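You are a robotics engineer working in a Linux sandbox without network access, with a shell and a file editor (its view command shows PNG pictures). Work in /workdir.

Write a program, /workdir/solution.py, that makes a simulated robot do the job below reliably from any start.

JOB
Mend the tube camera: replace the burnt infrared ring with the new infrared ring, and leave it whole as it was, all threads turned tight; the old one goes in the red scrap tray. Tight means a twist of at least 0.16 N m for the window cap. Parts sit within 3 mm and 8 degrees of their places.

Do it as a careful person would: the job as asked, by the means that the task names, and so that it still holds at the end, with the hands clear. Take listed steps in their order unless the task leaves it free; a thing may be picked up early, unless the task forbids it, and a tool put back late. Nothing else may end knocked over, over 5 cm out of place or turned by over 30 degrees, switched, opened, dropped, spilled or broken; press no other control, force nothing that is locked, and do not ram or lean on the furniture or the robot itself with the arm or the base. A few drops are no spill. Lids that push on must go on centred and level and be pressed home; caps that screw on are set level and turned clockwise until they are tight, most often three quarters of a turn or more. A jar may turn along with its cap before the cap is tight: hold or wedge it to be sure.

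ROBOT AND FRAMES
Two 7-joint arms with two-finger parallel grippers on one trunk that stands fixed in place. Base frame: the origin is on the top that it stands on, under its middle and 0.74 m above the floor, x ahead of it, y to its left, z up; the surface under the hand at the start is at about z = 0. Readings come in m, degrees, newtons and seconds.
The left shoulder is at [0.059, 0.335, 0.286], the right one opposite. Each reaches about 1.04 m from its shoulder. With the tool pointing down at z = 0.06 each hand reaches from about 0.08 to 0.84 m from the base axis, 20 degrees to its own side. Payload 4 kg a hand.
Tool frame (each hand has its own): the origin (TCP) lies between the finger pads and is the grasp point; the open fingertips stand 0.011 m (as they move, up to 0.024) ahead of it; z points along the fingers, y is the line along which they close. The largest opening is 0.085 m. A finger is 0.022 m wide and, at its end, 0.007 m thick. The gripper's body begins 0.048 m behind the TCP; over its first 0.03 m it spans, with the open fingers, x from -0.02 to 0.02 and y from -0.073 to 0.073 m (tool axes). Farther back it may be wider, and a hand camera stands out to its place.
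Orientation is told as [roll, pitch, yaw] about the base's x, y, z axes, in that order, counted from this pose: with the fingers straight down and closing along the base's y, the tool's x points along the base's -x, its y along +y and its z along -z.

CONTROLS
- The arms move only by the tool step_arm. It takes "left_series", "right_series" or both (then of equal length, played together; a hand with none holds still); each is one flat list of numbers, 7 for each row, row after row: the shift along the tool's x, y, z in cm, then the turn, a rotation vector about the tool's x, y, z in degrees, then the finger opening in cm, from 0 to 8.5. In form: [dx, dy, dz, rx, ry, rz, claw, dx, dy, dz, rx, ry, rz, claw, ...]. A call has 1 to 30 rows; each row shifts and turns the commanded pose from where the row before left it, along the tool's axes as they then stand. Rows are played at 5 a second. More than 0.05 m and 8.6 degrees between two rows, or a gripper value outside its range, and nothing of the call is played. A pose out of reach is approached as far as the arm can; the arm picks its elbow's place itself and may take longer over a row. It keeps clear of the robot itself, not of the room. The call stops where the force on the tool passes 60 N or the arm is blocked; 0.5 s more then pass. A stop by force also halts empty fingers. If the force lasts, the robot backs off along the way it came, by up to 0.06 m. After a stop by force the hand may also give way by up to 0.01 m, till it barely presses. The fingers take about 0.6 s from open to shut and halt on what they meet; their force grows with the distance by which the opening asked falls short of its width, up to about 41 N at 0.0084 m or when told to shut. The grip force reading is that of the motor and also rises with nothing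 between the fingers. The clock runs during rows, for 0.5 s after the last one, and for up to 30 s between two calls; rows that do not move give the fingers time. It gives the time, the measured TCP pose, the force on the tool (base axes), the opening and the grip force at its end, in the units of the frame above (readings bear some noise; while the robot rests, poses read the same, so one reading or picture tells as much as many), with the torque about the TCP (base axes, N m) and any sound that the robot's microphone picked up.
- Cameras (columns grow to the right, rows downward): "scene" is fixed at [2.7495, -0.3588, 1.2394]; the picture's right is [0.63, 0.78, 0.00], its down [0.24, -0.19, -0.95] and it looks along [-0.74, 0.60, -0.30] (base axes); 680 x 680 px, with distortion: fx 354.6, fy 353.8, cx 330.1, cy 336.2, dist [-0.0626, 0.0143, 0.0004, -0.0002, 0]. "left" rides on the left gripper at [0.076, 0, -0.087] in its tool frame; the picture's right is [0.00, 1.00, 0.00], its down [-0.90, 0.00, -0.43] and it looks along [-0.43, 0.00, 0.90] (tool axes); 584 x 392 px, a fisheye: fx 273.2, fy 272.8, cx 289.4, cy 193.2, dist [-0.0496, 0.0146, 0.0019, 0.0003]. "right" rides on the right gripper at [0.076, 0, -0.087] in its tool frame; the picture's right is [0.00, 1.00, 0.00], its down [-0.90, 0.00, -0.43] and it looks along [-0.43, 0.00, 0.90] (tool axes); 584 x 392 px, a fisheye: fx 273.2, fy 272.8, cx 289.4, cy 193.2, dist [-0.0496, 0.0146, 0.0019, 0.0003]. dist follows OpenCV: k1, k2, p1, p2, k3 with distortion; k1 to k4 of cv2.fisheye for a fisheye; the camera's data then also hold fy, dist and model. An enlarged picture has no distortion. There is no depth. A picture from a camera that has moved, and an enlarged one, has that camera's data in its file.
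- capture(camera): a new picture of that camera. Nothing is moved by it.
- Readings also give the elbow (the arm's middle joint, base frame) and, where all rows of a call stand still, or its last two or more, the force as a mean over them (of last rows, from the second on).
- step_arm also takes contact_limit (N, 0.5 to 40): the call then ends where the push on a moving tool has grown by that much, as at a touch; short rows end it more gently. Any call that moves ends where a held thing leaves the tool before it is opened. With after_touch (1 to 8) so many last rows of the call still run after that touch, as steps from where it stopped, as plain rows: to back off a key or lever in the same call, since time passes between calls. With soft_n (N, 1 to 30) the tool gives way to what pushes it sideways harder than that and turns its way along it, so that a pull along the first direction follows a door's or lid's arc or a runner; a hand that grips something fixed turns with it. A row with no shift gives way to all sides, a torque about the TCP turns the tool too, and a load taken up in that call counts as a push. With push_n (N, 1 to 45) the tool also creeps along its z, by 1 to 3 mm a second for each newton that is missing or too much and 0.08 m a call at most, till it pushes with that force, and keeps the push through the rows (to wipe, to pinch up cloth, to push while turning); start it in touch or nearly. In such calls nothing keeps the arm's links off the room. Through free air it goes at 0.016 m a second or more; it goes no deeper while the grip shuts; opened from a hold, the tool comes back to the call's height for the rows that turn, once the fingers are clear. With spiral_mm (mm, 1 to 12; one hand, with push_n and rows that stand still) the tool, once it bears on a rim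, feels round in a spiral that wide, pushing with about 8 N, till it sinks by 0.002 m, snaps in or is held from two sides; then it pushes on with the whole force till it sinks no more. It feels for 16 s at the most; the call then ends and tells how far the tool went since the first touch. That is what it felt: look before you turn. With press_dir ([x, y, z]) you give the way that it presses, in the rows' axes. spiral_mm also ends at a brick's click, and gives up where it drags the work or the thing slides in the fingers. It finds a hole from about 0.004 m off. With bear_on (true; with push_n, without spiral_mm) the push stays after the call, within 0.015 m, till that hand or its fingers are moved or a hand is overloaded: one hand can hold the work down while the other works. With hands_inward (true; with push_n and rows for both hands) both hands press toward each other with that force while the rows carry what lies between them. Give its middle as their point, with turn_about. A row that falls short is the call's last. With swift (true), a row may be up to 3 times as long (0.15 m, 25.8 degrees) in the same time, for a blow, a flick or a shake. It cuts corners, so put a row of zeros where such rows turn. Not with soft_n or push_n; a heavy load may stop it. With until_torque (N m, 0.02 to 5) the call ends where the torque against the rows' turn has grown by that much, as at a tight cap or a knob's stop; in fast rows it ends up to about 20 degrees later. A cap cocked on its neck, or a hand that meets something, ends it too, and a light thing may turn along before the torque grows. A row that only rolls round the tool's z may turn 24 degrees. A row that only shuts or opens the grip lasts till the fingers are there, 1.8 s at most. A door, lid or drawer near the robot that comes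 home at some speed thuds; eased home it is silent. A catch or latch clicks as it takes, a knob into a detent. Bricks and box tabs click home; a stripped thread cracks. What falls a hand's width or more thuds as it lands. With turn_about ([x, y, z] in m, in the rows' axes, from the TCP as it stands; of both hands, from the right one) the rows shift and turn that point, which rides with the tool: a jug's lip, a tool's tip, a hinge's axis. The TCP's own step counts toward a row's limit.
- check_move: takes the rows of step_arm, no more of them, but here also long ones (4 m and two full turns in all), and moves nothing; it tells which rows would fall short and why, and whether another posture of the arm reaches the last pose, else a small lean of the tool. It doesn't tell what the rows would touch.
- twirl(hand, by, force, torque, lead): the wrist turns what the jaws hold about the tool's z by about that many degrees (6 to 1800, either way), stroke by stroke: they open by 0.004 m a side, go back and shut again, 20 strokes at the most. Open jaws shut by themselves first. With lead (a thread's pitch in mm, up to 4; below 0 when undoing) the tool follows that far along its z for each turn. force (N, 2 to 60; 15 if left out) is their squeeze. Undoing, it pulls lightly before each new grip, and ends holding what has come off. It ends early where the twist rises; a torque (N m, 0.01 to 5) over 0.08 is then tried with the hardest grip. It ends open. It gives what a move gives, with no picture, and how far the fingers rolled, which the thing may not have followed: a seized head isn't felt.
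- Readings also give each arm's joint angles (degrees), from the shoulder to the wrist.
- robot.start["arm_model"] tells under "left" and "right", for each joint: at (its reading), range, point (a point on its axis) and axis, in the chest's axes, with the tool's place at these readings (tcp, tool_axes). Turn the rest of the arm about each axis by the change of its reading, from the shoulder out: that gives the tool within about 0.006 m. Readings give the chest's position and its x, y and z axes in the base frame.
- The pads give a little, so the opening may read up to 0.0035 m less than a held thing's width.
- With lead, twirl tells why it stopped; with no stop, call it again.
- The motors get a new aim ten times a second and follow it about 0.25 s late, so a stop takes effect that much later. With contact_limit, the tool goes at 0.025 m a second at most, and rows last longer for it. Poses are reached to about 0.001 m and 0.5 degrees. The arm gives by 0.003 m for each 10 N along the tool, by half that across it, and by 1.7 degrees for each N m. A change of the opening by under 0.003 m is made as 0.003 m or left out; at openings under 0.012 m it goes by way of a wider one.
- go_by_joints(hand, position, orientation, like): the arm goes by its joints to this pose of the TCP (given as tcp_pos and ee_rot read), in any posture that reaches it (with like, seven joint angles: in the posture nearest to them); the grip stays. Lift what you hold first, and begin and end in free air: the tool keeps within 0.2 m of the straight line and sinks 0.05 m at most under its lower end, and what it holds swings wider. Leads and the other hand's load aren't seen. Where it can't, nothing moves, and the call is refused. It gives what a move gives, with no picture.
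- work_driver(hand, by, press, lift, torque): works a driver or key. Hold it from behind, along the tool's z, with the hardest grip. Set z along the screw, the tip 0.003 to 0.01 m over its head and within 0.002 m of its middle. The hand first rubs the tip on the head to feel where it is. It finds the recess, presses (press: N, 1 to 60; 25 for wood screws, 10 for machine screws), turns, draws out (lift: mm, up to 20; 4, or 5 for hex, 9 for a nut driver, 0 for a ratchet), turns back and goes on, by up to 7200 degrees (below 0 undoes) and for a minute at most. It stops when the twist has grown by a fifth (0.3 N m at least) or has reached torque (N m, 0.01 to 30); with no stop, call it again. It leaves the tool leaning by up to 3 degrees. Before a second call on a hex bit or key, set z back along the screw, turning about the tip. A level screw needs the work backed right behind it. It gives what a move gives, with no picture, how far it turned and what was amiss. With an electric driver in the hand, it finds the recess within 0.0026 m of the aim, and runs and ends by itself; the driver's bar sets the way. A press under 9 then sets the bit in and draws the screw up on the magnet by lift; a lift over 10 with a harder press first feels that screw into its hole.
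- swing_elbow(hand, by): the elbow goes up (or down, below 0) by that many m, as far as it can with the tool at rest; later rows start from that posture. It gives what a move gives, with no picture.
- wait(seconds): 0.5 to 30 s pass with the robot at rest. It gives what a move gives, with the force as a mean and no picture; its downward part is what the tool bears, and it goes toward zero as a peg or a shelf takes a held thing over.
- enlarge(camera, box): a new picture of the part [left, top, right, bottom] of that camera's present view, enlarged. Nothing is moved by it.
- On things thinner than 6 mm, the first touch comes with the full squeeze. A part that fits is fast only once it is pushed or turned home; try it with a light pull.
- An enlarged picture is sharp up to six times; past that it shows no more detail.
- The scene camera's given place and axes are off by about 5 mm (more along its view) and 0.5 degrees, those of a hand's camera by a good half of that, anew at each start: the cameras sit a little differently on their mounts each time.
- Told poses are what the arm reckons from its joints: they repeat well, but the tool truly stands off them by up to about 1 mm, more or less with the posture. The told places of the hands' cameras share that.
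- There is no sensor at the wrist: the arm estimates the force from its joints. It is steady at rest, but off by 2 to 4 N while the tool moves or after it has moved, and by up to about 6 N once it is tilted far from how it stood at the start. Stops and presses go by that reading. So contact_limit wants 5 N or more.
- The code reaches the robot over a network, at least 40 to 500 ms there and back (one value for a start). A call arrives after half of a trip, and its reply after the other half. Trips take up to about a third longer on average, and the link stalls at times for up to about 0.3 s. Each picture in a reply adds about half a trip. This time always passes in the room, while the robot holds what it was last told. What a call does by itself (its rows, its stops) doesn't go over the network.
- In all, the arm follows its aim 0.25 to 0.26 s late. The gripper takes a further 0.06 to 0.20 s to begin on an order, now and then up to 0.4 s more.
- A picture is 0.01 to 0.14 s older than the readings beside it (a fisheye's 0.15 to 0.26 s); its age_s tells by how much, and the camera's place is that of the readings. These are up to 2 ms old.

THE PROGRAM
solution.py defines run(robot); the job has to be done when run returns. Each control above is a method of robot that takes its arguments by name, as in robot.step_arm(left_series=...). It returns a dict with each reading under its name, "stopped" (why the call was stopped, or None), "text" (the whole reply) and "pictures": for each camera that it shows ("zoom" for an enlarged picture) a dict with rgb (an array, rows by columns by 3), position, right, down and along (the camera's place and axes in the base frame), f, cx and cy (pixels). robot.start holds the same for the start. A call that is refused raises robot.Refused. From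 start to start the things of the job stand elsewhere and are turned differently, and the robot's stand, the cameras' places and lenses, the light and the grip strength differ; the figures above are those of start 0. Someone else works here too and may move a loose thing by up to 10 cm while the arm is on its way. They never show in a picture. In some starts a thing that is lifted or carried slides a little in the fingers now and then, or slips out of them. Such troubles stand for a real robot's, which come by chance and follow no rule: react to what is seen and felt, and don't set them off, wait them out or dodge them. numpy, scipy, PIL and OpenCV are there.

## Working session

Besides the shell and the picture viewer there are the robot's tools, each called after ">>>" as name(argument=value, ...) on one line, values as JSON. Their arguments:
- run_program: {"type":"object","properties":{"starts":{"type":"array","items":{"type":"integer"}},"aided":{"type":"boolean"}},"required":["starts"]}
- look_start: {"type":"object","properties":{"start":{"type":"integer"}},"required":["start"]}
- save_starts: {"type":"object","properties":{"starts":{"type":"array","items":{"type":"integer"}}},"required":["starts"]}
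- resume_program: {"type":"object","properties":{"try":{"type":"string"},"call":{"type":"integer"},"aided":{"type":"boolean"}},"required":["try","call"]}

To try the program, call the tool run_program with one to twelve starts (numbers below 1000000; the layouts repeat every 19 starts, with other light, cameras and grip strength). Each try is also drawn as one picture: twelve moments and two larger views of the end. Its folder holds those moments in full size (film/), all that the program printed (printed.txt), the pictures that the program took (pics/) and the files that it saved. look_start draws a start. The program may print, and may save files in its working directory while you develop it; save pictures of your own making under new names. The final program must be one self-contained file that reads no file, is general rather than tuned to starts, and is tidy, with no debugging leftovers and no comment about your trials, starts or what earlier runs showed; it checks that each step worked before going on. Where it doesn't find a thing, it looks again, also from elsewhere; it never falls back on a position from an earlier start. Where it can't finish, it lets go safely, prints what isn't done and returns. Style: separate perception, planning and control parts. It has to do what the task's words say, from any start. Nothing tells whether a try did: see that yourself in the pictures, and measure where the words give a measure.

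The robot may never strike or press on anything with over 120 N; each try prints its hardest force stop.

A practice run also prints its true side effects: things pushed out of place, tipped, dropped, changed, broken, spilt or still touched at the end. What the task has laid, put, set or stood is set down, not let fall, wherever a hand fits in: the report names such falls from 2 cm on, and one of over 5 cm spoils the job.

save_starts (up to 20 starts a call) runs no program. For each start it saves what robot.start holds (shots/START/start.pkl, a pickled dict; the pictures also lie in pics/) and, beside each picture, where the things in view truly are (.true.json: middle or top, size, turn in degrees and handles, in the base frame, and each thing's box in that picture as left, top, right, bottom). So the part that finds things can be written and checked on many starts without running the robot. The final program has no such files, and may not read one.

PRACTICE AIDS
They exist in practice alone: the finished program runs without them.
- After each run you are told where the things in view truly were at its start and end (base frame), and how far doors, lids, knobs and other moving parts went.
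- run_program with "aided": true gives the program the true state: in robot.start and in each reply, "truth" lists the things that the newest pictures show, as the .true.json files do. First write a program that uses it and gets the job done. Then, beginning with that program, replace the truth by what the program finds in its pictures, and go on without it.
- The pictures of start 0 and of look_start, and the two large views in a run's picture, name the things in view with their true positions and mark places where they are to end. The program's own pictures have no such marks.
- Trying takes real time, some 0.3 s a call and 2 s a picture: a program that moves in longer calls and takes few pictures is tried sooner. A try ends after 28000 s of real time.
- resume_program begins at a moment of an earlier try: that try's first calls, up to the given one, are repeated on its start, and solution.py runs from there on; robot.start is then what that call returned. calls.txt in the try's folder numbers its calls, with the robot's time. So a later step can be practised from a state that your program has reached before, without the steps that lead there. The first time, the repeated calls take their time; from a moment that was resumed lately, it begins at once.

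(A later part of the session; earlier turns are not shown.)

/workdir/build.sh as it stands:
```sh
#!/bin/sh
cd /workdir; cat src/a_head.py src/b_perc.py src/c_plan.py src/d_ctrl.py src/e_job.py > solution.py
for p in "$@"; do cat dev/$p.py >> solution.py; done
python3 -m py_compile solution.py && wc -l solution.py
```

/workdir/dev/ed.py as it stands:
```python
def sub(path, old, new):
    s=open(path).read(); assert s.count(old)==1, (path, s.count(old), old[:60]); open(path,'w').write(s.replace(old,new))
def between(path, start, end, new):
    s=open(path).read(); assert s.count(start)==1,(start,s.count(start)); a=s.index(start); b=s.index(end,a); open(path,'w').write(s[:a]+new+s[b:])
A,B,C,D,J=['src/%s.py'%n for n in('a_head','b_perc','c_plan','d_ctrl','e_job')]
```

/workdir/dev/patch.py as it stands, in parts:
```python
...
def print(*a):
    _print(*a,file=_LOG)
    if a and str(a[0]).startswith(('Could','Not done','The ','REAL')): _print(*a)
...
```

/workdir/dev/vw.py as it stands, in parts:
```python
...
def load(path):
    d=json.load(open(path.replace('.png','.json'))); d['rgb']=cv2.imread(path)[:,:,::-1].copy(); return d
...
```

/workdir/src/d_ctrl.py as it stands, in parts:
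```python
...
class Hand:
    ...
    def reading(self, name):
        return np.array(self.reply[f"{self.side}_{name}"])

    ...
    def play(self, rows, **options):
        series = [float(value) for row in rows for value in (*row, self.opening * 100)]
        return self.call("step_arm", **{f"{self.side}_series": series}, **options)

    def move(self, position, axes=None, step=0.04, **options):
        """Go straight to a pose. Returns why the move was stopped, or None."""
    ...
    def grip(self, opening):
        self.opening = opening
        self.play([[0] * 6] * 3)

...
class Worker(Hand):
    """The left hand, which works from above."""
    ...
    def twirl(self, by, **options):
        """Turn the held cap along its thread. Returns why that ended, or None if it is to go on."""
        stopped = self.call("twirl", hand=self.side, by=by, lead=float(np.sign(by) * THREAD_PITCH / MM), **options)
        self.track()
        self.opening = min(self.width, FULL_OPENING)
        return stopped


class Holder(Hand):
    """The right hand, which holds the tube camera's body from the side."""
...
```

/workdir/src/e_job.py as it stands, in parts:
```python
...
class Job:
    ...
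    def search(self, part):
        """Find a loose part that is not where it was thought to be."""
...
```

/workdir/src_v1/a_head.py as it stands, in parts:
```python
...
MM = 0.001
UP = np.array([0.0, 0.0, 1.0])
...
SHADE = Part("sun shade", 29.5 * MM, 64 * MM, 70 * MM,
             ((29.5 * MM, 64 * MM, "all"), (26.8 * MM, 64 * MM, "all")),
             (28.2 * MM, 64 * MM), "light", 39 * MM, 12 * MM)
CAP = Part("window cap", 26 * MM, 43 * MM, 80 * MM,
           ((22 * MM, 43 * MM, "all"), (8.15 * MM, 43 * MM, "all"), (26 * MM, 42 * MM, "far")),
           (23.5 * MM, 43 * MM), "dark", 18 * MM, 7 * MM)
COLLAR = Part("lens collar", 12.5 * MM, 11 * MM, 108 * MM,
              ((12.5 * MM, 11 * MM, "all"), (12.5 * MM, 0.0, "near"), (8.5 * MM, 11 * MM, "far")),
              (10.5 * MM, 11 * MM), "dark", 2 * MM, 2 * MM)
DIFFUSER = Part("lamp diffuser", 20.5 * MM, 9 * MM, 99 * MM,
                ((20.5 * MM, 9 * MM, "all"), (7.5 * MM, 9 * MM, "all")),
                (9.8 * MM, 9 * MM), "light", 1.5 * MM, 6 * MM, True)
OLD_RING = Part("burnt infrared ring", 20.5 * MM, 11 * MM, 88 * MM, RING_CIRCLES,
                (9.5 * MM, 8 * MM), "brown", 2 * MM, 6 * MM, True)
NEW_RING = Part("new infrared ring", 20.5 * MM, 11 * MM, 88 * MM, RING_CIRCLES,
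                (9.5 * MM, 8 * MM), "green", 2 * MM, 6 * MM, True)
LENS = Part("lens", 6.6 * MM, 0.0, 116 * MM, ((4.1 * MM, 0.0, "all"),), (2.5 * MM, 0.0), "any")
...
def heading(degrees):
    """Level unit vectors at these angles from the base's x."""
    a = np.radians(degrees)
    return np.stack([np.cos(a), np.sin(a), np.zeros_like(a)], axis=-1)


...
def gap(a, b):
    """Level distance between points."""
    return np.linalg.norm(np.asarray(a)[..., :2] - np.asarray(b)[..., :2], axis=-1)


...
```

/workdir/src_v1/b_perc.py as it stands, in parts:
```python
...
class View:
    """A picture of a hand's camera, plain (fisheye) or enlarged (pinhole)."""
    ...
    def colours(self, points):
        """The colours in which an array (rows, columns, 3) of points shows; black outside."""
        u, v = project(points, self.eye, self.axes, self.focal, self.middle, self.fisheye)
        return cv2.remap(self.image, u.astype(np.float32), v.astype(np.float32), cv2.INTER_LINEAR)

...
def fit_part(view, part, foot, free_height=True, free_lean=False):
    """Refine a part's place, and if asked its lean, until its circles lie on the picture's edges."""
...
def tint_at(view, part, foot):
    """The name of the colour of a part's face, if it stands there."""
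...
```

```bash
cd /workdir && cat > dev/x1.py <<'E'
def run(robot):
    w=Worker(robot); h=Holder(robot)
    def show(n): _print(n,w.reply['stopped'],[l for l in w.reply['text'].splitlines() if 'heard' in l or 'rolled' in l or 'strokes' in l],w.position,w.force,w.width,w.reading('joint angles')[6],[ (t['name'],t['foot_top_z'],t['yaw'],t['tilt']) for t in w.reply.get('truth',[]) if 'centre' in t and ('cap' in t['name'] or t['name']=='tube camera')])
    w.twirl(-400,force=30,torque=0.5); show('undo'); w.play([[0]*6]); show('undo')
    w.grip(0.045); w.move(w.aim+12*MM*UP,step=3*MM,contact_limit=12); show('lift')
E
./build.sh patch x1
```

```text
1315 solution.py
```

>>> resume_program(try="016_start16", call=107, aided=true)

```text
start 16: the program ran to its end; ended at 286 s after 4 calls; force stops 0; side effects: tube base is still touched; tube front is still touched; picture: runs/019_start16/film.png
truly, at the start (base frame, m): tube camera middle [0.479, -0.064, 0.067], turned 134.0 degrees; new infrared ring middle [0.629, 0.068, 0.015], turned -125.0 degrees; window cap middle [0.479, -0.064, 0.111], turned 134.0 degrees; sun shade middle [0.479, -0.064, 0.111], turned 134.0 degrees; red scrap tray top [0.47, 0.084, 0.013], turned 140.0 degrees; tube camera leaflet middle [0.203, -0.036, 0.133], turned 93.0 degrees; red scrap tray middle [0.47, 0.084, 0.02], turned 140.0 degrees; grey job board middle [0.522, 0.001, 0.005], turned 89.0 degrees
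truly, at the end (base frame, m): tube camera middle [0.478, -0.066, 0.067], turned 156.0 degrees; new infrared ring middle [0.628, 0.068, 0.015], turned -125.0 degrees; window cap middle [0.478, -0.067, 0.127], turned -152.0 degrees; sun shade middle [0.573, 0.161, 0.041], turned 133.0 degrees; burnt infrared ring middle [0.478, -0.066, 0.103], turned 156.0 degrees; red scrap tray top [0.47, 0.084, 0.013], turned 140.0 degrees; grey job board middle [0.522, 0.001, 0.005], turned 89.0 degrees; red scrap tray middle [0.47, 0.084, 0.02], turned 140.0 degrees; tube camera leaflet middle [0.203, -0.036, 0.133], turned 93.0 degrees
undo the twist at the wrist rose to the torque asked for ['fingers rolled: -2.0', 'strokes: 2'] [ 0.4774 -0.0667  0.1347] [ 1.1 -2.3  0.7] 0.0639 -39.1 [('tube camera', [0.009, 0.125], 156.0, 0), ('window cap', [0.094, 0.137], -152.0, 0)]
undo None [] [ 0.4775 -0.0666  0.1347] [ 1.1 -2.2  0.8] 0.0639 -39.1 [('tube camera', [0.009, 0.125], 156.0, 0), ('window cap', [0.094, 0.137], -152.0, 0)]
lift None [] [ 0.4774 -0.0668  0.1468] [-0.3 -2.   0.7] 0.0512 -39.1 [('tube camera', [0.009, 0.125], 156.0, 0), ('window cap', [0.105, 0.148], -152.0, 0)]
```

```bash
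cd /workdir && grep -h -E "MEAS.*NONE" runs/016_start{14,6,16,7}/log.txt | cut -c1-120 | awk '{print}' | grep -v -E "sun shade guess .*true \[[^]]*0\.0(8[5-9]|9)" | head -30; grep -h "MEAS" runs/016_start*/log.txt | grep -o "MEAS [a-z ]* guess\|sup [0-9.]*" | paste - - 2>/dev/null | head -0
```

```text
  #6 MEAS sun shade guess [ 0.532 -0.075  0.079] -> NONE true [ 0.605 -0.136  0.079] yaw 107.0 tilt 0
  #159 MEAS lamp diffuser guess [0.475  0.1978 0.0337] -> NONE true [0.475 0.197 0.034] yaw 104.0 tilt 0
  #166 MEAS burnt infrared ring guess [ 0.4768 -0.1276  0.0974] -> NONE true [ 0.476 -0.128  0.097] yaw 103.0 tilt 0
  #169 MEAS burnt infrared ring guess [ 0.4768 -0.1276  0.0974] -> NONE true [ 0.476 -0.128  0.097] yaw 103.0 tilt 0
  #172 MEAS burnt infrared ring guess [ 0.4768 -0.1276  0.0974] -> NONE true [ 0.476 -0.128  0.097] yaw 103.0 tilt 0
  #175 MEAS burnt infrared ring guess [ 0.4768 -0.1276  0.0974] -> NONE true [ 0.476 -0.128  0.097] yaw 103.0 tilt 0
  #178 MEAS burnt infrared ring guess [ 0.4768 -0.1276  0.0974] -> NONE true [ 0.476 -0.128  0.097] yaw 103.0 tilt 0
  #129 MEAS lamp diffuser guess [0.5777 0.3125 0.0334] -> NONE true [0.578 0.312 0.034] yaw 103.0 tilt 0
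  #151 MEAS burnt infrared ring guess [0.5836 0.1952 0.0376] -> NONE true [0.583 0.195 0.038] yaw 43.0 tilt 0
  #156 MEAS burnt infrared ring guess [0.5844 0.1948 0.0128] -> NONE true [0.584 0.195 0.013] yaw 44.0 tilt 0
  #162 MEAS burnt infrared ring guess [0.61   0.163  0.0045] -> NONE true [0.584 0.195 0.013] yaw 44.0 tilt 0
  #164 MEAS burnt infrared ring guess [0.547  0.179  0.0045] -> NONE true [0.584 0.195 0.013] yaw 44.0 tilt 0
  #166 MEAS burnt infrared ring guess [0.531  0.175  0.0045] -> NONE true [0.584 0.195 0.013] yaw 44.0 tilt 0
  #68 MEAS sun shade guess [ 0.4778 -0.0641  0.0793] -> NONE true [ 0.479 -0.064  0.08 ] yaw 134.0 tilt 0
  #6 MEAS sun shade guess [ 0.53  -0.027  0.079] -> NONE true [ 0.602 -0.065  0.079] yaw 89.0 tilt 0
  #8 MEAS sun shade guess [ 0.603 -0.065  0.079] -> NONE true [ 0.602 -0.065  0.079] yaw 89.0 tilt 0
  #10 MEAS sun shade guess [ 0.57  -0.352  0.079] -> NONE true [ 0.602 -0.065  0.079] yaw 89.0 tilt 0
```

```bash
cd /workdir && cat > dev/dataset.py <<'E'
import re,glob,os,sys,numpy as np
sys.path.insert(0,'dev'); from vw import load
def arr(s): return np.array([float(x) for x in s.split()])
def cases(pattern):
    for d in sorted(glob.glob(pattern)):
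        f=d+'/log.txt' if os.path.exists(d+'/log.txt') else d+'/printed.txt'
        mount=np.zeros(3)
        for l in open(f):
            m=re.match(r'MOUNT \[(.*?)\]',l)
            if m: mount=arr(m.group(1))/1000
            m=re.match(r'\s+#(\d+) MEAS (.*?) guess \[(.*?)\] -> (NONE|\[(.*?)\] lean \[(.*?)\] sup ([\d.]+))(.*? true \[(.*?)\] yaw (\S+) tilt (\S+))?',l)
            if not m: continue
            p='%s/pics/%03d_zoom.png'%(d,int(m.group(1)))
            if not os.path.exists(p): continue
            a=re.search(r'ARGS (\S+) (\S+) (\S+)',l)
            yield dict(run=os.path.basename(d),n=int(m.group(1)),name=m.group(2),guess=arr(m.group(3)),found=None if m.group(4)=='NONE' else arr(m.group(5)),
                       sup=float(m.group(7) or 0),true=arr(m.group(9)) if m.group(9) else None,tilt=float(m.group(11) or 0),path=p,mount=mount,
                       args=(float(a.group(1)),float(a.group(2)),a.group(3)=='True') if a else None)
def view_of(c,View):
    import json
    p=load(c['path']); base=json.load(open(os.path.dirname(c['path'])+'/000_left.json'))
    # tool yaw from the zoom's right axis
    r=np.array(p['right']); yaw=np.arctan2(r[1],r[0])-np.pi/2
    A=np.array([[-np.cos(yaw),-np.sin(yaw),0],[-np.sin(yaw),np.cos(yaw),0],[0,0,-1.]]).T
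    return View(p,A@c['mount'])
E
cat > dev/t4.py <<'E'
exec(open('src/a_head.py').read()+open('src/b_perc.py').read()); exec(open('dev/dataset.py').read())
PARTS={p.name:p for p in (SHADE,CAP,COLLAR,DIFFUSER,OLD_RING,NEW_RING,LENS)}
rows=[]
for c in cases('runs/01[46]_*'):
    part=PARTS[c['name']]
    if c['true'] is None or part is LENS or gap(c['true'],c['guess'])>0.012: continue
    v=view_of(c,View); fix=fit_part(v,part,c['true'] if c['found'] is None else c['found'])
    around=heading(np.linspace(0,360,60,endpoint=False))[None]; top=fix.foot+part.face[1]*UP
    face=np.median(v.colours(top+around*part.face[0])[0],axis=0)+10
    ground=np.percentile(v.colours(top+around*(part.radius+12*MM))[0].mean(axis=1),70)+10
    r,g,b=np.log(face)
    rows.append((part.name,c['run'],c['n'],c['found'] is not None,fix.support,tint_at(v,part,fix.foot),r-g,r-b,g-max(r,b),face.mean(),face.mean()/ground,c['true'][2]))
for name in PARTS:
    R=[r for r in rows if r[0]==name]
    if not R: continue
    print(name,len(R),'sup %.2f..%.2f r-g %.2f..%.2f r-b %.2f..%.2f gr %.2f..%.2f face %.0f..%.0f rel %.2f..%.2f'%tuple(f([r[k] for r in R]) for k in (4,6,7,8,9,10) for f in (min,max)))
    for r in R:
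        if (not r[3] and name!='sun shade' and name!='window cap') or r[5]!=PARTS[name].tint or name.startswith('burnt'): print('    %s #%d found %s sup %.2f %s r-g %.2f r-b %.2f gr %.2f face %.0f rel %.2f z %.3f'%r[1:])
E
python3 dev/t4.py
```

```text
sun shade 45 sup 0.00..1.00 r-g -0.03..0.04 r-b -0.09..0.03 gr -0.08..0.00 face 10..264 rel 0.56..2.12
    016_start16 #29 found True sup 0.35 dark r-g -0.01 r-b -0.08 gr -0.07 face 101 rel 0.56 z 0.079
window cap 8 sup 0.00..0.98 r-g -0.04..0.03 r-b -0.12..0.00 gr -0.07..0.00 face 10..57 rel 0.24..1.00
    014_start3 #78 found True sup 0.00 light r-g 0.00 r-b 0.00 gr 0.00 face 10 rel 1.00 z 0.034
    016_start18 #113 found True sup 0.00 light r-g 0.00 r-b 0.00 gr 0.00 face 10 rel 1.00 z 0.034
lens collar 3 sup 0.00..0.37 r-g 0.00..0.42 r-b 0.00..0.36 gr -0.42..0.00 face 10..40 rel 0.56..1.00
    016_start17 #118 found True sup 0.37 brown r-g 0.42 r-b 0.36 gr -0.42 face 37 rel 0.63 z 0.119
    016_start6 #100 found True sup 0.17 brown r-g 0.34 r-b 0.29 gr -0.34 face 40 rel 0.56 z 0.117
    016_start6 #223 found True sup 0.00 light r-g 0.00 r-b 0.00 gr 0.00 face 10 rel 1.00 z 0.000
lamp diffuser 2 sup 0.00..0.00 r-g 0.00..0.00 r-b 0.00..0.00 gr 0.00..0.00 face 10..10 rel 1.00..1.00
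burnt infrared ring 1 sup 0.35..0.35 r-g -0.01..-0.01 r-b -0.38..-0.38 gr -0.37..-0.37 face 60..60 rel 0.51..0.51
    016_start14 #178 found False sup 0.35 dark r-g -0.01 r-b -0.38 gr -0.37 face 60 rel 0.51 z 0.097
new infrared ring 2 sup 0.00..0.76 r-g -0.35..0.00 r-b -0.21..0.00 gr 0.00..0.14 face 10..139 rel 1.00..1.16
    016_start6 #197 found True sup 0.00 light r-g 0.00 r-b 0.00 gr 0.00 face 10 rel 1.00 z 0.097
```

```bash
cd /workdir && sed -i "s/%(d,int(m.group(1)))/%(d,int(m.group(1))+1)/" dev/dataset.py && python3 dev/t4.py
```

```text
sun shade 62 sup 0.00..1.00 r-g -0.03..0.04 r-b -0.09..0.04 gr -0.08..0.00 face 10..265 rel 0.71..1.97
window cap 7 sup 0.00..0.67 r-g -0.03..0.00 r-b -0.13..0.00 gr -0.11..0.00 face 10..128 rel 0.34..12.79
    014_start3 #238 found True sup 0.00 light r-g 0.00 r-b 0.00 gr 0.00 face 10 rel 1.00 z 0.089
    014_start3 #250 found True sup 0.00 light r-g 0.00 r-b 0.00 gr 0.00 face 10 rel 1.00 z 0.089
    016_start14 #123 found True sup 0.00 light r-g 0.00 r-b 0.00 gr 0.00 face 10 rel 1.00 z 0.031
    016_start6 #257 found True sup 0.00 light r-g 0.00 r-b 0.00 gr 0.00 face 10 rel 1.00 z 0.144
    016_start6 #278 found True sup 0.21 light r-g -0.03 r-b -0.13 gr -0.11 face 128 rel 12.79 z 0.089
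    016_start8 #85 found True sup 0.00 light r-g 0.00 r-b 0.00 gr 0.00 face 10 rel 1.00 z 0.098
lens collar 5 sup 0.00..0.96 r-g -0.77..0.41 r-b -0.43..0.35 gr -0.41..0.35 face 10..95 rel 0.54..1.00
    014_start3 #215 found True sup 0.00 light r-g 0.00 r-b 0.00 gr 0.00 face 10 rel 1.00 z 0.117
    016_start18 #120 found True sup 0.18 brown r-g 0.41 r-b 0.35 gr -0.41 face 43 rel 0.64 z 0.119
    016_start6 #234 found True sup 0.00 light r-g 0.00 r-b 0.00 gr 0.00 face 10 rel 1.00 z 0.135
    016_start6 #243 found True sup 0.36 green r-g -0.77 r-b -0.43 gr 0.35 face 95 rel 0.78 z 0.117
lamp diffuser 3 sup 0.00..0.00 r-g 0.00..0.00 r-b 0.00..0.00 gr 0.00..0.00 face 10..10 rel 1.00..1.00
    016_start14 #159 found False sup 0.00 light r-g 0.00 r-b 0.00 gr 0.00 face 10 rel 1.00 z 0.034
burnt infrared ring 4 sup 0.00..0.00 r-g 0.00..0.00 r-b 0.00..0.00 gr 0.00..0.00 face 10..10 rel 1.00..1.00
    014_start3 #138 found True sup 0.00 light r-g 0.00 r-b 0.00 gr 0.00 face 10 rel 1.00 z 0.038
    016_start14 #169 found False sup 0.00 light r-g 0.00 r-b 0.00 gr 0.00 face 10 rel 1.00 z 0.097
    016_start6 #136 found True sup 0.00 light r-g 0.00 r-b 0.00 gr 0.00 face 10 rel 1.00 z 0.097
    016_start6 #156 found False sup 0.00 light r-g 0.00 r-b 0.00 gr 0.00 face 10 rel 1.00 z 0.013
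new infrared ring 8 sup 0.00..1.00 r-g -0.66..0.00 r-b -0.40..0.00 gr 0.00..0.27 face 10..139 rel 0.71..1.11
    014_start3 #169 found True sup 0.00 light r-g 0.00 r-b 0.00 gr 0.00 face 10 rel 1.00 z 0.097
    016_start18 #202 found True sup 0.00 light r-g 0.00 r-b 0.00 gr 0.00 face 10 rel 1.00 z 0.099
```

```bash
cd /workdir && ls runs/016_start14/pics | grep png | tr '\n' ' '; echo; grep -E "MEAS|capture" runs/016_start14/log.txt | awk '{printf "%s ", $1}'; echo; grep -E "enlarge|capture" runs/016_start14/calls.txt | awk '{printf "%s ", $1}'
```

```text
000_left.png 000_right.png 000_scene.png 005_left.png 007_zoom.png 009_zoom.png 011_zoom.png 016_left.png 020_zoom.png 024_zoom.png 028_zoom.png 032_zoom.png 046_zoom.png 051_zoom.png 056_zoom.png 063_zoom.png 065_zoom.png 085_zoom.png 088_zoom.png 091_zoom.png 093_zoom.png 110_zoom.png 112_zoom.png 124_zoom.png 132_zoom.png 134_zoom.png 151_zoom.png 158_zoom.png 160_zoom.png 170_zoom.png 178_zoom.png 180_zoom.png 190_zoom.png 198_zoom.png 201_zoom.png 204_zoom.png 207_zoom.png 210_zoom.png 224_zoom.png 
#4 #6 #8 #10 #14 #17 #20 #23 #26 #37 #41 #45 #51 #53 #69 #71 #74 #76 #90 #92 #101 #108 #110 #123 #130 #132 #141 #148 #150 #159 #166 #169 #172 #175 #178 #191 
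4 6 8 10 14 17 20 23 26 37 41 45 51 53 69 71 74 76 90 92 101 108 110 123 130 132 141 148 150 159 166 169 172 175 178 191 
```

```bash
cd /workdir && python3 - <<'E'
exec(open('dev/ed.py').read())
sub('dev/dataset.py',"        mount=np.zeros(3)\n","""        mount=np.zeros(3)
        calls=[int(l.split()[0]) for l in open(d+'/calls.txt') if l.split()[-1] in('enlarge','capture')]
        files=dict(zip(calls,[x for x in sorted(glob.glob(d+'/pics/*.png'),key=lambda x:int(os.path.basename(x).split('_')[0])) if '/000_' not in x]))
""")
sub('dev/dataset.py',"""'%s/pics/%03d_zoom.png'%(d,int(m.group(1))+1)
            if not os.path.exists(p): continue""","""files.get(int(m.group(1)),'')
            if 'zoom' not in p: continue""")
E
python3 dev/t4.py
```

```text
sun shade 259 sup 0.45..1.00 r-g -0.03..0.04 r-b -0.10..0.04 gr -0.07..0.00 face 82..265 rel 0.71..2.17
window cap 38 sup 0.77..1.00 r-g -0.04..0.04 r-b -0.13..-0.00 gr -0.11..-0.03 face 39..89 rel 0.23..0.65
lens collar 19 sup 0.70..0.96 r-g -0.05..0.03 r-b -0.14..-0.02 gr -0.13..-0.04 face 28..60 rel 0.18..0.45
lamp diffuser 20 sup 0.75..1.00 r-g -0.01..0.04 r-b -0.03..0.06 gr -0.04..-0.02 face 94..202 rel 0.69..1.89
    016_start14 #159 found False sup 0.79 dark r-g -0.00 r-b -0.03 gr -0.03 face 104 rel 0.69 z 0.034
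    016_start6 #129 found False sup 0.82 dark r-g 0.03 r-b 0.02 gr -0.03 face 120 rel 0.69 z 0.034
burnt infrared ring 18 sup 0.79..0.99 r-g 0.14..0.32 r-b 0.15..0.51 gr -0.32..-0.14 face 44..121 rel 0.40..1.07
    014_start3 #123 found True sup 0.79 brown r-g 0.22 r-b 0.29 gr -0.22 face 59 rel 0.44 z 0.097
    014_start3 #138 found True sup 0.86 brown r-g 0.22 r-b 0.30 gr -0.22 face 72 rel 0.93 z 0.038
    014_start3 #143 found True sup 0.98 brown r-g 0.22 r-b 0.31 gr -0.22 face 99 rel 0.82 z 0.013
    016_start14 #166 found False sup 0.83 dark r-g 0.22 r-b 0.23 gr -0.22 face 49 rel 0.45 z 0.097
    016_start14 #169 found False sup 0.86 dark r-g 0.23 r-b 0.22 gr -0.23 face 51 rel 0.45 z 0.097
    016_start14 #172 found False sup 0.84 dark r-g 0.21 r-b 0.23 gr -0.21 face 48 rel 0.45 z 0.097
    016_start14 #175 found False sup 0.86 dark r-g 0.20 r-b 0.23 gr -0.20 face 46 rel 0.45 z 0.097
    016_start14 #178 found False sup 0.82 dark r-g 0.22 r-b 0.21 gr -0.22 face 47 rel 0.44 z 0.097
    016_start17 #154 found True sup 0.82 brown r-g 0.23 r-b 0.31 gr -0.23 face 44 rel 0.41 z 0.099
    016_start17 #169 found True sup 0.89 brown r-g 0.21 r-b 0.29 gr -0.21 face 66 rel 0.88 z 0.040
    016_start17 #174 found True sup 0.97 brown r-g 0.22 r-b 0.31 gr -0.22 face 80 rel 0.79 z 0.013
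    016_start18 #156 found True sup 0.81 brown r-g 0.22 r-b 0.31 gr -0.22 face 47 rel 0.40 z 0.099
    016_start18 #171 found True sup 0.86 brown r-g 0.24 r-b 0.39 gr -0.24 face 65 rel 0.67 z 0.039
    016_start18 #176 found True sup 0.99 brown r-g 0.29 r-b 0.50 gr -0.29 face 78 rel 0.77 z 0.013
    016_start6 #136 found True sup 0.82 brown r-g 0.28 r-b 0.32 gr -0.28 face 57 rel 0.43 z 0.097
    016_start6 #151 found False sup 0.85 light r-g 0.14 r-b 0.15 gr -0.14 face 93 rel 1.07 z 0.038
    016_start6 #156 found False sup 0.99 light r-g 0.16 r-b 0.17 gr -0.16 face 121 rel 0.89 z 0.013
    016_start6 #172 found True sup 0.98 brown r-g 0.32 r-b 0.51 gr -0.32 face 82 rel 0.81 z 0.013
new infrared ring 26 sup 0.80..1.00 r-g -0.96..-0.33 r-b -0.56..-0.15 gr 0.14..0.40 face 53..152 rel 0.51..1.12
```

```bash
cd /workdir && cat > dev/t5.py <<'E'
exec(open('dev/dataset.py').read())
import cv2
C=[c for c in cases('runs/01[456]_*')]
low=[c for c in C if (c['found'] is not None and c['sup']<0.75) or (c['found'] is None and c['true'] is not None and np.linalg.norm(c['true']-c['guess'])<0.005 and c['name']=='sun shade')]
ims=[]
for c in low:
    print(c['run'],c['n'],c['name'],c['sup'],c['guess'],c['true'],c['found'])
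    im=cv2.resize(cv2.imread(c['path']),(300,300),interpolation=cv2.INTER_AREA); cv2.putText(im,'%s #%d %.2f'%(c['run'],c['n'],c['sup']),(3,15),0,.5,(0,0,255),1); ims.append(im)
ims=ims[:20]
while len(ims)%5: ims.append(ims[0]*0)
cv2.imwrite('pics/low.png',np.vstack([np.hstack(ims[i:i+5]) for i in range(0,len(ims),5)]))
E
python3 dev/t5.py
```

```text
014_start3 208 lens collar 0.7 [0.553  0.0084 0.1425] [0.553 0.008 0.143] [0.5531 0.0096 0.1409]
015_start12 8 sun shade 0.67 [ 0.581 -0.066  0.079] [ 0.584 -0.064  0.079] [ 0.5791 -0.0635  0.0805]
015_start14 8 sun shade 0.71 [ 0.606 -0.143  0.079] [ 0.605 -0.136  0.079] [ 0.6054 -0.1388  0.0785]
015_start7 8 sun shade 0.0 [ 0.603 -0.065  0.079] [ 0.602 -0.065  0.079] None
016_start0 76 sun shade 0.6 [0.4426 0.0631 0.0794] [0.442 0.064 0.089] [0.4423 0.0715 0.0772]
016_start0 81 sun shade 0.62 [0.4426 0.0631 0.0794] [0.442 0.064 0.089] [0.4422 0.0715 0.0773]
016_start0 118 sun shade 0.0 [0.4426 0.0631 0.0794] [0.443 0.064 0.08 ] None
016_start0 123 sun shade 0.0 [0.4426 0.0631 0.0794] [0.443 0.064 0.08 ] None
016_start0 139 sun shade 0.0 [0.4426 0.0631 0.0794] [0.444 0.064 0.08 ] None
016_start10 82 sun shade 0.0 [ 0.5457 -0.0642  0.0804] [ 0.546 -0.062  0.081] None
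016_start10 87 sun shade 0.0 [ 0.5457 -0.0642  0.0804] [ 0.546 -0.062  0.081] None
016_start10 103 sun shade 0.58 [ 0.5457 -0.0642  0.0804] [ 0.546 -0.062  0.081] [ 0.545  -0.0614  0.0804]
016_start12 8 sun shade 0.67 [ 0.581 -0.066  0.079] [ 0.584 -0.064  0.079] [ 0.5791 -0.0635  0.0804]
016_start12 69 sun shade 0.59 [ 0.5519 -0.0403  0.0796] [ 0.554 -0.039  0.09 ] [ 0.5525 -0.0321  0.0786]
016_start12 74 sun shade 0.58 [ 0.5519 -0.0403  0.0796] [ 0.554 -0.039  0.09 ] [ 0.5528 -0.0321  0.0784]
016_start12 90 sun shade 0.58 [ 0.5519 -0.0403  0.0796] [ 0.554 -0.039  0.09 ] [ 0.5525 -0.0324  0.0786]
016_start12 95 sun shade 0.61 [ 0.5519 -0.0403  0.0796] [ 0.554 -0.039  0.09 ] [ 0.5525 -0.0324  0.0785]
016_start12 111 sun shade 0.59 [ 0.5519 -0.0403  0.0796] [ 0.554 -0.039  0.09 ] [ 0.5524 -0.0317  0.0784]
016_start12 116 sun shade 0.6 [ 0.5519 -0.0403  0.0796] [ 0.554 -0.039  0.09 ] [ 0.5524 -0.0318  0.0784]
016_start12 132 sun shade 0.59 [ 0.5519 -0.0403  0.0796] [ 0.554 -0.039  0.09 ] [ 0.5523 -0.032   0.0782]
016_start12 137 sun shade 0.6 [ 0.5519 -0.0403  0.0796] [ 0.554 -0.039  0.09 ] [ 0.5523 -0.0321  0.0783]
016_start12 153 sun shade 0.58 [ 0.5519 -0.0403  0.0796] [ 0.554 -0.039  0.09 ] [ 0.5526 -0.0322  0.0785]
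016_start14 8 sun shade 0.71 [ 0.606 -0.143  0.079] [ 0.605 -0.136  0.079] [ 0.6053 -0.1387  0.0788]
016_start14 92 sun shade 0.51 [ 0.476  -0.1286  0.0794] [ 0.476 -0.129  0.08 ] [ 0.4762 -0.1273  0.0794]
016_start16 68 sun shade 0.0 [ 0.4778 -0.0641  0.0793] [ 0.479 -0.064  0.08 ] None
016_start16 84 sun shade 0.52 [ 0.4778 -0.0641  0.0793] [ 0.479 -0.064  0.08 ] [ 0.4782 -0.0639  0.0793]
016_start17 80 sun shade 0.58 [ 0.4518 -0.1564  0.0794] [ 0.452 -0.156  0.08 ] [ 0.4517 -0.1565  0.0794]
016_start18 82 sun shade 0.55 [ 0.5424 -0.0451  0.0791] [ 0.542 -0.045  0.08 ] [ 0.5412 -0.0447  0.0791]
016_start5 99 sun shade 0.61 [ 0.5309 -0.0656  0.0787] [ 0.531 -0.065  0.088] [ 0.5314 -0.0575  0.076 ]
016_start5 104 sun shade 0.61 [ 0.5309 -0.0656  0.0787] [ 0.532 -0.065  0.088] [ 0.5314 -0.0575  0.0758]
016_start6 62 sun shade 0.59 [0.4699 0.0512 0.0793] [0.47  0.051 0.08 ] [0.4697 0.0522 0.0793]
016_start7 8 sun shade 0.0 [ 0.603 -0.065  0.079] [ 0.602 -0.065  0.079] None
016_start8 57 sun shade 0.6 [ 0.4942 -0.056   0.0795] [ 0.494 -0.055  0.09 ] [ 0.4942 -0.0468  0.0788]
016_start8 59 sun shade 0.6 [ 0.4942 -0.056   0.0795] [ 0.494 -0.055  0.09 ] [ 0.4942 -0.0473  0.0795]
```

View /workdir/pics/low.png

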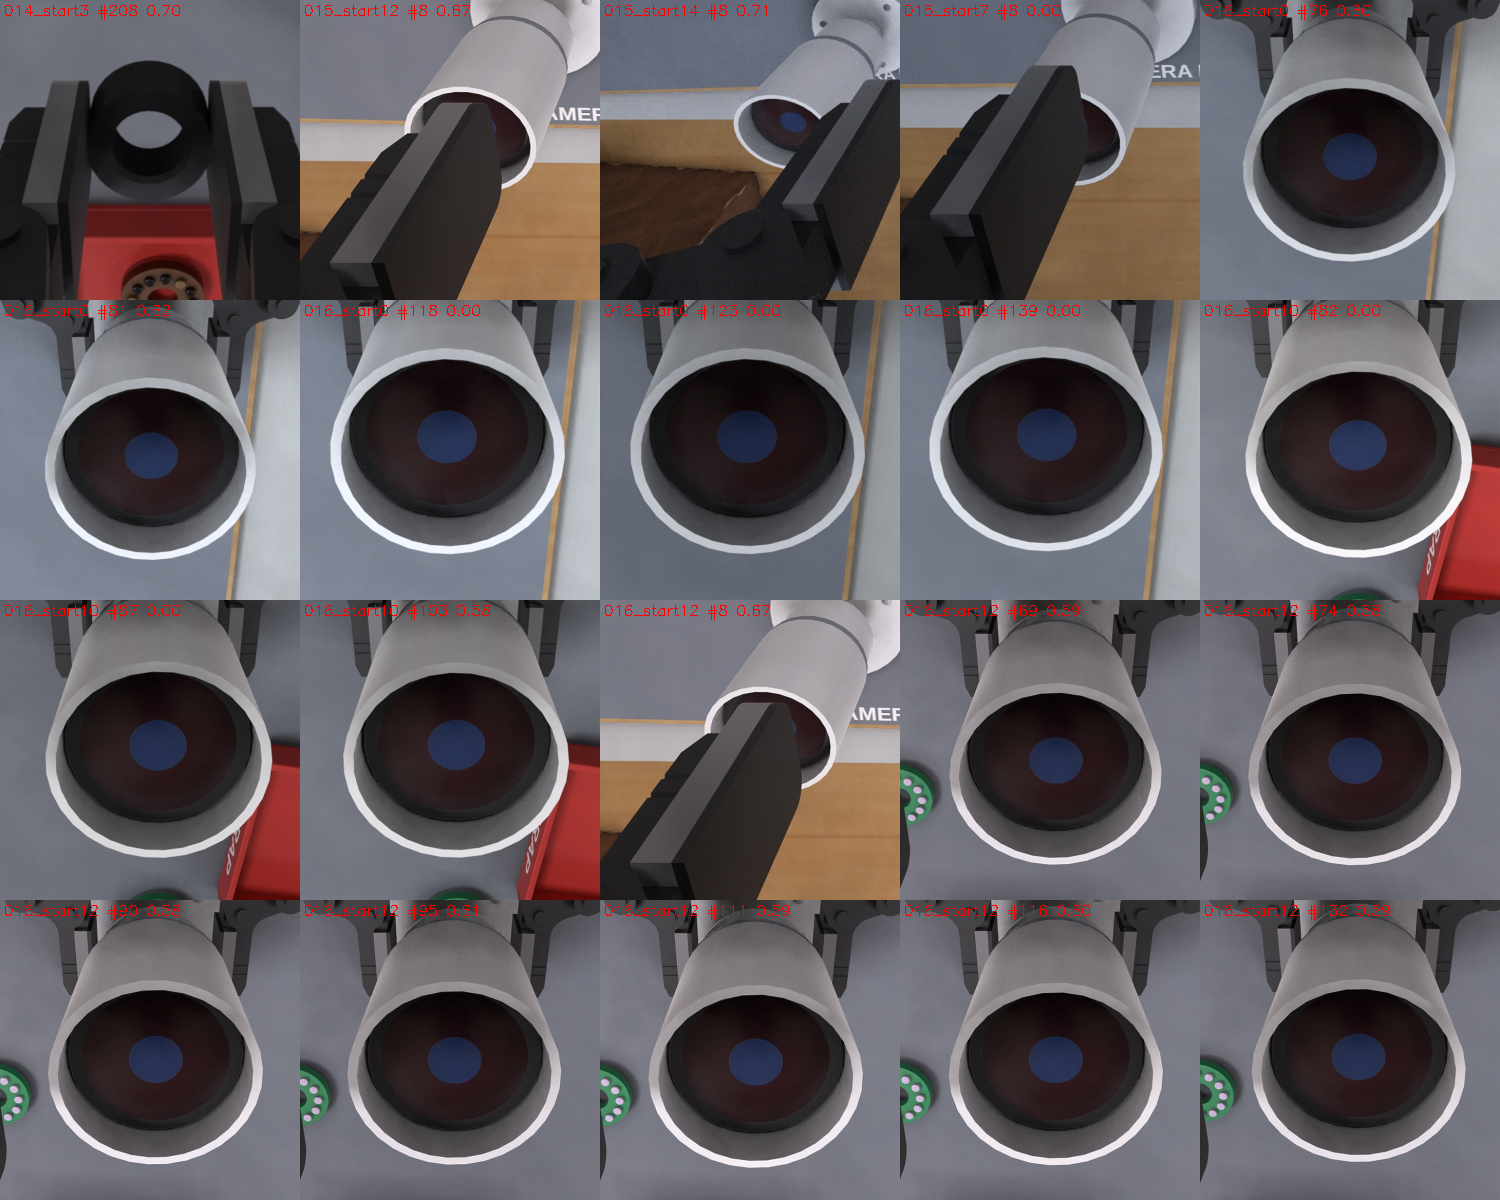

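```bash
cd /workdir && for s in 16 7 12 14 5 6; do echo "== $s"; awk '/> pull_shade/{c++} c==1' runs/016_start$s/log.txt | awk '/< grasp/{p=1; print prev} {prev=$0} p{print} /< pull_shade/{exit}' | grep -v "^[<>]" | cut -c1-175 | sed 's/T[0-9]* t[0-9]* //; s/Tz.*j7 -*[0-9]*//' ; done
```

```text
== 16
   #45 l step n3  p[ 0.4781 -0.0646  0.1374] r[  0.2  16.7 136.2] F[-0.1 -1.2  1.3]   
   #46 l step n3  p[ 0.4777 -0.0639  0.1379] r[  0.2  16.7 136.2] F[ 2.1 -2.2 -9.1]   
   #47 r step n2  p[ 0.4779 -0.068   0.0554] r[ -0.4  82.  -90.2] F[-2.5 -1.3  9.9]   
   #48 l step n3  p[ 0.4777 -0.064   0.1377] r[  0.   16.5 136.2] F[  0.1   0.1 -15.1]   
   #49 r step n2  p[ 0.478  -0.0677  0.0555] r[ -0.2  82.2 -89.9] F[-2.2 -2.3 18.6]   
   #50 l step n3  p[ 0.4789 -0.0647  0.1492] r[  0.1  17.2 136.3] F[ 0.6  2.  -8. ]   ['heard: pop']
   #51 r step n2  p[ 0.4787 -0.068   0.0552] r[ -0.3  82.4 -90.1] F[-1.9 -1.2  9.5]   
   #52 l step n3  p[ 0.479  -0.0646  0.1495] r[  0.2  17.2 136.3] F[  2.8  -1.5 -12. ]   
   #53 r step n1  p[ 0.4787 -0.068   0.0552] r[ -0.5  82.4 -90.4] F[-1.7 -1.5 12.4]   
   #54 l step n3  p[ 0.4778 -0.0633  0.1521] r[  0.2  16.9 136.3] F[  0.9   1.2 -14.1]   
   #55 r step n1  p[ 0.4789 -0.0683  0.0554] r[ -1.2  82.7 -91.1] F[ 0. -1. 16.]   
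   #56 l step n3  p[ 0.4776 -0.0632  0.1524] r[  0.2  16.7 136.3] F[  1.7  -0.5 -20.2]   
   #57 r step n2  p[ 0.4788 -0.0681  0.0553] r[ -0.4  82.6 -90.3] F[-0.5 -2.2 23.3]   
   #58 l step n3  p[ 0.4774 -0.0631  0.1526] r[  0.1  16.5 136.4] F[  1.9  -0.5 -23.9]   
   #59 r step n1  p[ 0.4788 -0.0679  0.0551] r[  0.4  82.8 -89.4] F[-2.5 -4.2 28.7]   
   #60 l step n4  p[ 0.4773 -0.0628  0.1525] r[  0.1  16.4 136.4] F[-0.8  5.1 -6.8]   
   #61 r step n4  p[ 0.4795 -0.0698  0.0552] r[ -2.   82.4 -91.9] F[-0.5 -3.2  1.1]   
   #62 l step n3  p[ 0.4786 -0.0648  0.1534] r[  0.2  16.9 136.2] F[ 1.9 -1.  -0.9]   
== 7
   #61 l step n3  p[ 0.5865 -0.0011  0.1368] r[  0.3  29.9 147.2] F[1.2 1.5 2.4]   
   #62 l step n3  p[ 0.5864 -0.0015  0.1369] r[  0.1  29.7 147.1] F[-0.7  2.8 -5.4]   
   #63 r step n1  p[ 0.5849 -0.0049  0.0564] r[  1.3  82.3 -88.8] F[-0.1 -1.   3.9]   
   #64 l step n3  p[ 0.5863 -0.0011  0.1385] r[  0.   29.7 147.1] F[ -0.5   2.1 -13.4]   
   #65 r step n3  p[ 0.5851 -0.0039  0.0563] r[  1.7  82.5 -88.3] F[-0.4 -1.5 22.5]   
   #66 l step n3  p[ 0.5876 -0.0015  0.1545] r[  0.1  30.1 147.4] F[-4.   7.2  1.6]   ['heard: pop']
   #67 l step n4 {'contact_limit': 6.0} p[ 0.5885 -0.0024  0.1581] r[  0.1  30.2 147.4] F[-4.4  6.1  0.4]  STOP stopped in row 3 
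   #68 r step n3  p[ 0.5861 -0.0058  0.0588] r[  1.8  82.8 -88.5] F[  3.4  -4.  -10.7]   
   #69 l step n3  p[ 0.5865 -0.0021  0.1538] r[  0.   30.  147.4] F[-0.3  0.3  3.6]   
== 12
   #57 l step n3  p[ 0.5507 -0.0409  0.1361] r[  0.   29.4 142.6] F[-0.6 -0.5  1.3]   
   #58 l step n3  p[ 0.5507 -0.0403  0.1366] r[ -0.1  29.2 142.6] F[-0.2  0.1 -8.8]   
   #59 r step n2  p[ 0.5533 -0.0462  0.0565] r[ -0.8  82.1 -90.8] F[-4.6 -2.1  7.2]   
   #60 l step n3  p[ 0.5512 -0.0399  0.1368] r[ -0.3  29.1 142.5] F[ -0.7   0.6 -17.3]   
   #61 r step n2  p[ 0.5531 -0.0459  0.0565] r[ -0.6  82.4 -90.5] F[-4.8 -2.6 16.7]   
   #62 l step n3  p[ 0.5522 -0.0408  0.1496] r[ -0.1  29.6 142.7] F[-2.9  1.5 -4.9]   ['heard: pop']
   #63 l step n4 {'contact_limit': 6.0} p[ 0.5527 -0.0413  0.1499] r[ -0.1  29.4 142.7] F[-3.1  2.  -3.6]  STOP stopped in row 4 
   #64 r step n3  p[ 0.5542 -0.0469  0.0624] r[ -0.5  82.5 -90.4] F[ -3.   -0.8 -19.6]   
   #65 l step n3  p[ 0.5518 -0.0407  0.1494] r[ -0.3  29.3 142.6] F[-1.4  2.3  0.1]   
== 14
   #57 l step n3  p[ 0.4767 -0.1293  0.1369] r[  0.2  29.8 131.9] F[-0.2  3.1 -0.6]   
   #58 l step n3  p[ 0.4763 -0.1291  0.1373] r[  0.1  29.8 131.9] F[ 3.   1.1 -9.2]   
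   #59 r step n1  p[ 0.4756 -0.1313  0.0557] r[  1.1  82.  -89. ] F[ 2.5 -1.  12.3]   
   #60 l step n3  p[ 0.4765 -0.1292  0.1374] r[  0.   29.6 131.8] F[  2.7   1.9 -17.6]   
   #61 r step n2  p[ 0.4759 -0.131   0.0555] r[  1.3  82.4 -88.7] F[ 0.3 -0.8 23.9]   ['heard: pop']
   #62 l step n3  p[ 0.4778 -0.13    0.1523] r[  0.   30.1 131.8] F[ 0.9  4.  -7. ]   
   #63 l step n4 {'contact_limit': 6.0} p[ 0.4784 -0.1306  0.156 ] r[  0.   30.3 131.8] F[-1.1  3.3 -5.6]  STOP stopped in row 3 
   #64 r step n3  p[ 0.4768 -0.1325  0.0609] r[  1.   82.4 -88.9] F[ 1.4 -2.8 -7.4]   
   #65 l step n3  p[ 0.4765 -0.1293  0.1519] r[ -0.1  29.8 131.7] F[ 2.6  0.1 -1.6]   
== 5
   #45 l step n3  p[ 0.5306 -0.0659  0.1365] r[ -0.1  29.2 139.5] F[-0.5 -0.7 -1.5]   
   #46 l step n3  p[ 0.531  -0.0651  0.1369] r[ -0.1  29.1 139.5] F[ 1.7 -0.5 -9.6]   
   #47 r step n1  p[ 0.5315 -0.0705  0.0552] r[  1.2  82.1 -88.6] F[1.3 0.6 3.6]   
   #48 l step n3  p[ 0.531  -0.0653  0.1381] r[ -0.3  29.  139.4] F[  1.9  -0.1 -18.1]   
   #49 r step n3  p[ 0.5312 -0.0696  0.0548] r[  1.3  82.4 -88.4] F[-1.5 -3.9 22.3]   
   #50 l step n3  p[ 0.5323 -0.0654  0.1525] r[ -0.2  29.5 139.6] F[-4.4  3.7 -5.4]   ['heard: pop']
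   #51 l step n3 {'contact_limit': 6.0} p[ 0.5331 -0.0666  0.1567] r[ -0.2  29.6 139.5] F[-2.3  3.1 -1.5]  STOP stopped in row 3 
   #52 r step n3  p[ 0.5322 -0.0719  0.0574] r[  0.6  82.6 -89.4] F[  3.4  -2.2 -12. ]   
   #53 l step n3  p[ 0.5336 -0.0678  0.1593] r[  0.   29.8 139.5] F[ 1.2  1.1 -1.6]   
== 6
   #48 l step n3  p[0.4697 0.051  0.1366] r[ -0.1  -0.1 144.9] F[-1.2  0.   3.1]   
   #49 l step n3  p[0.4696 0.0517 0.1368] r[ -0.1  -0.1 145. ] F[ 0.3  0.4 -5.7]   
   #50 r step n2  p[0.4698 0.0441 0.0551] r[  0.4  82.2 -89.4] F[-0.2  3.3  5. ]   
   #51 l step n3  p[0.4695 0.052  0.1385] r[ -0.4  -0.2 145. ] F[  0.6   1.8 -14.9]   
   #52 r step n3  p[0.4698 0.0457 0.0549] r[  0.9  83.1 -88.7] F[-2.6 -1.6 21.3]   
   #53 l step n3  p[0.4706 0.0513 0.1509] r[ -0.4   0.1 145. ] F[-2.3  4.9  0. ]   ['heard: pop']
   #54 l step n4 {'contact_limit': 6.0} p[0.4707 0.0515 0.1412] r[ -0.3   0.2 145. ] F[-2.5  5.   3. ]   
   #55 r step n3  p[0.47   0.0456 0.0548] r[  0.7  83.1 -89.1] F[0.7 5.6 4.1]   
   #56 l step n3  p[0.4709 0.0512 0.1411] r[ -0.3   0.4 144.9] F[-0.3  0.   0.7]   
```

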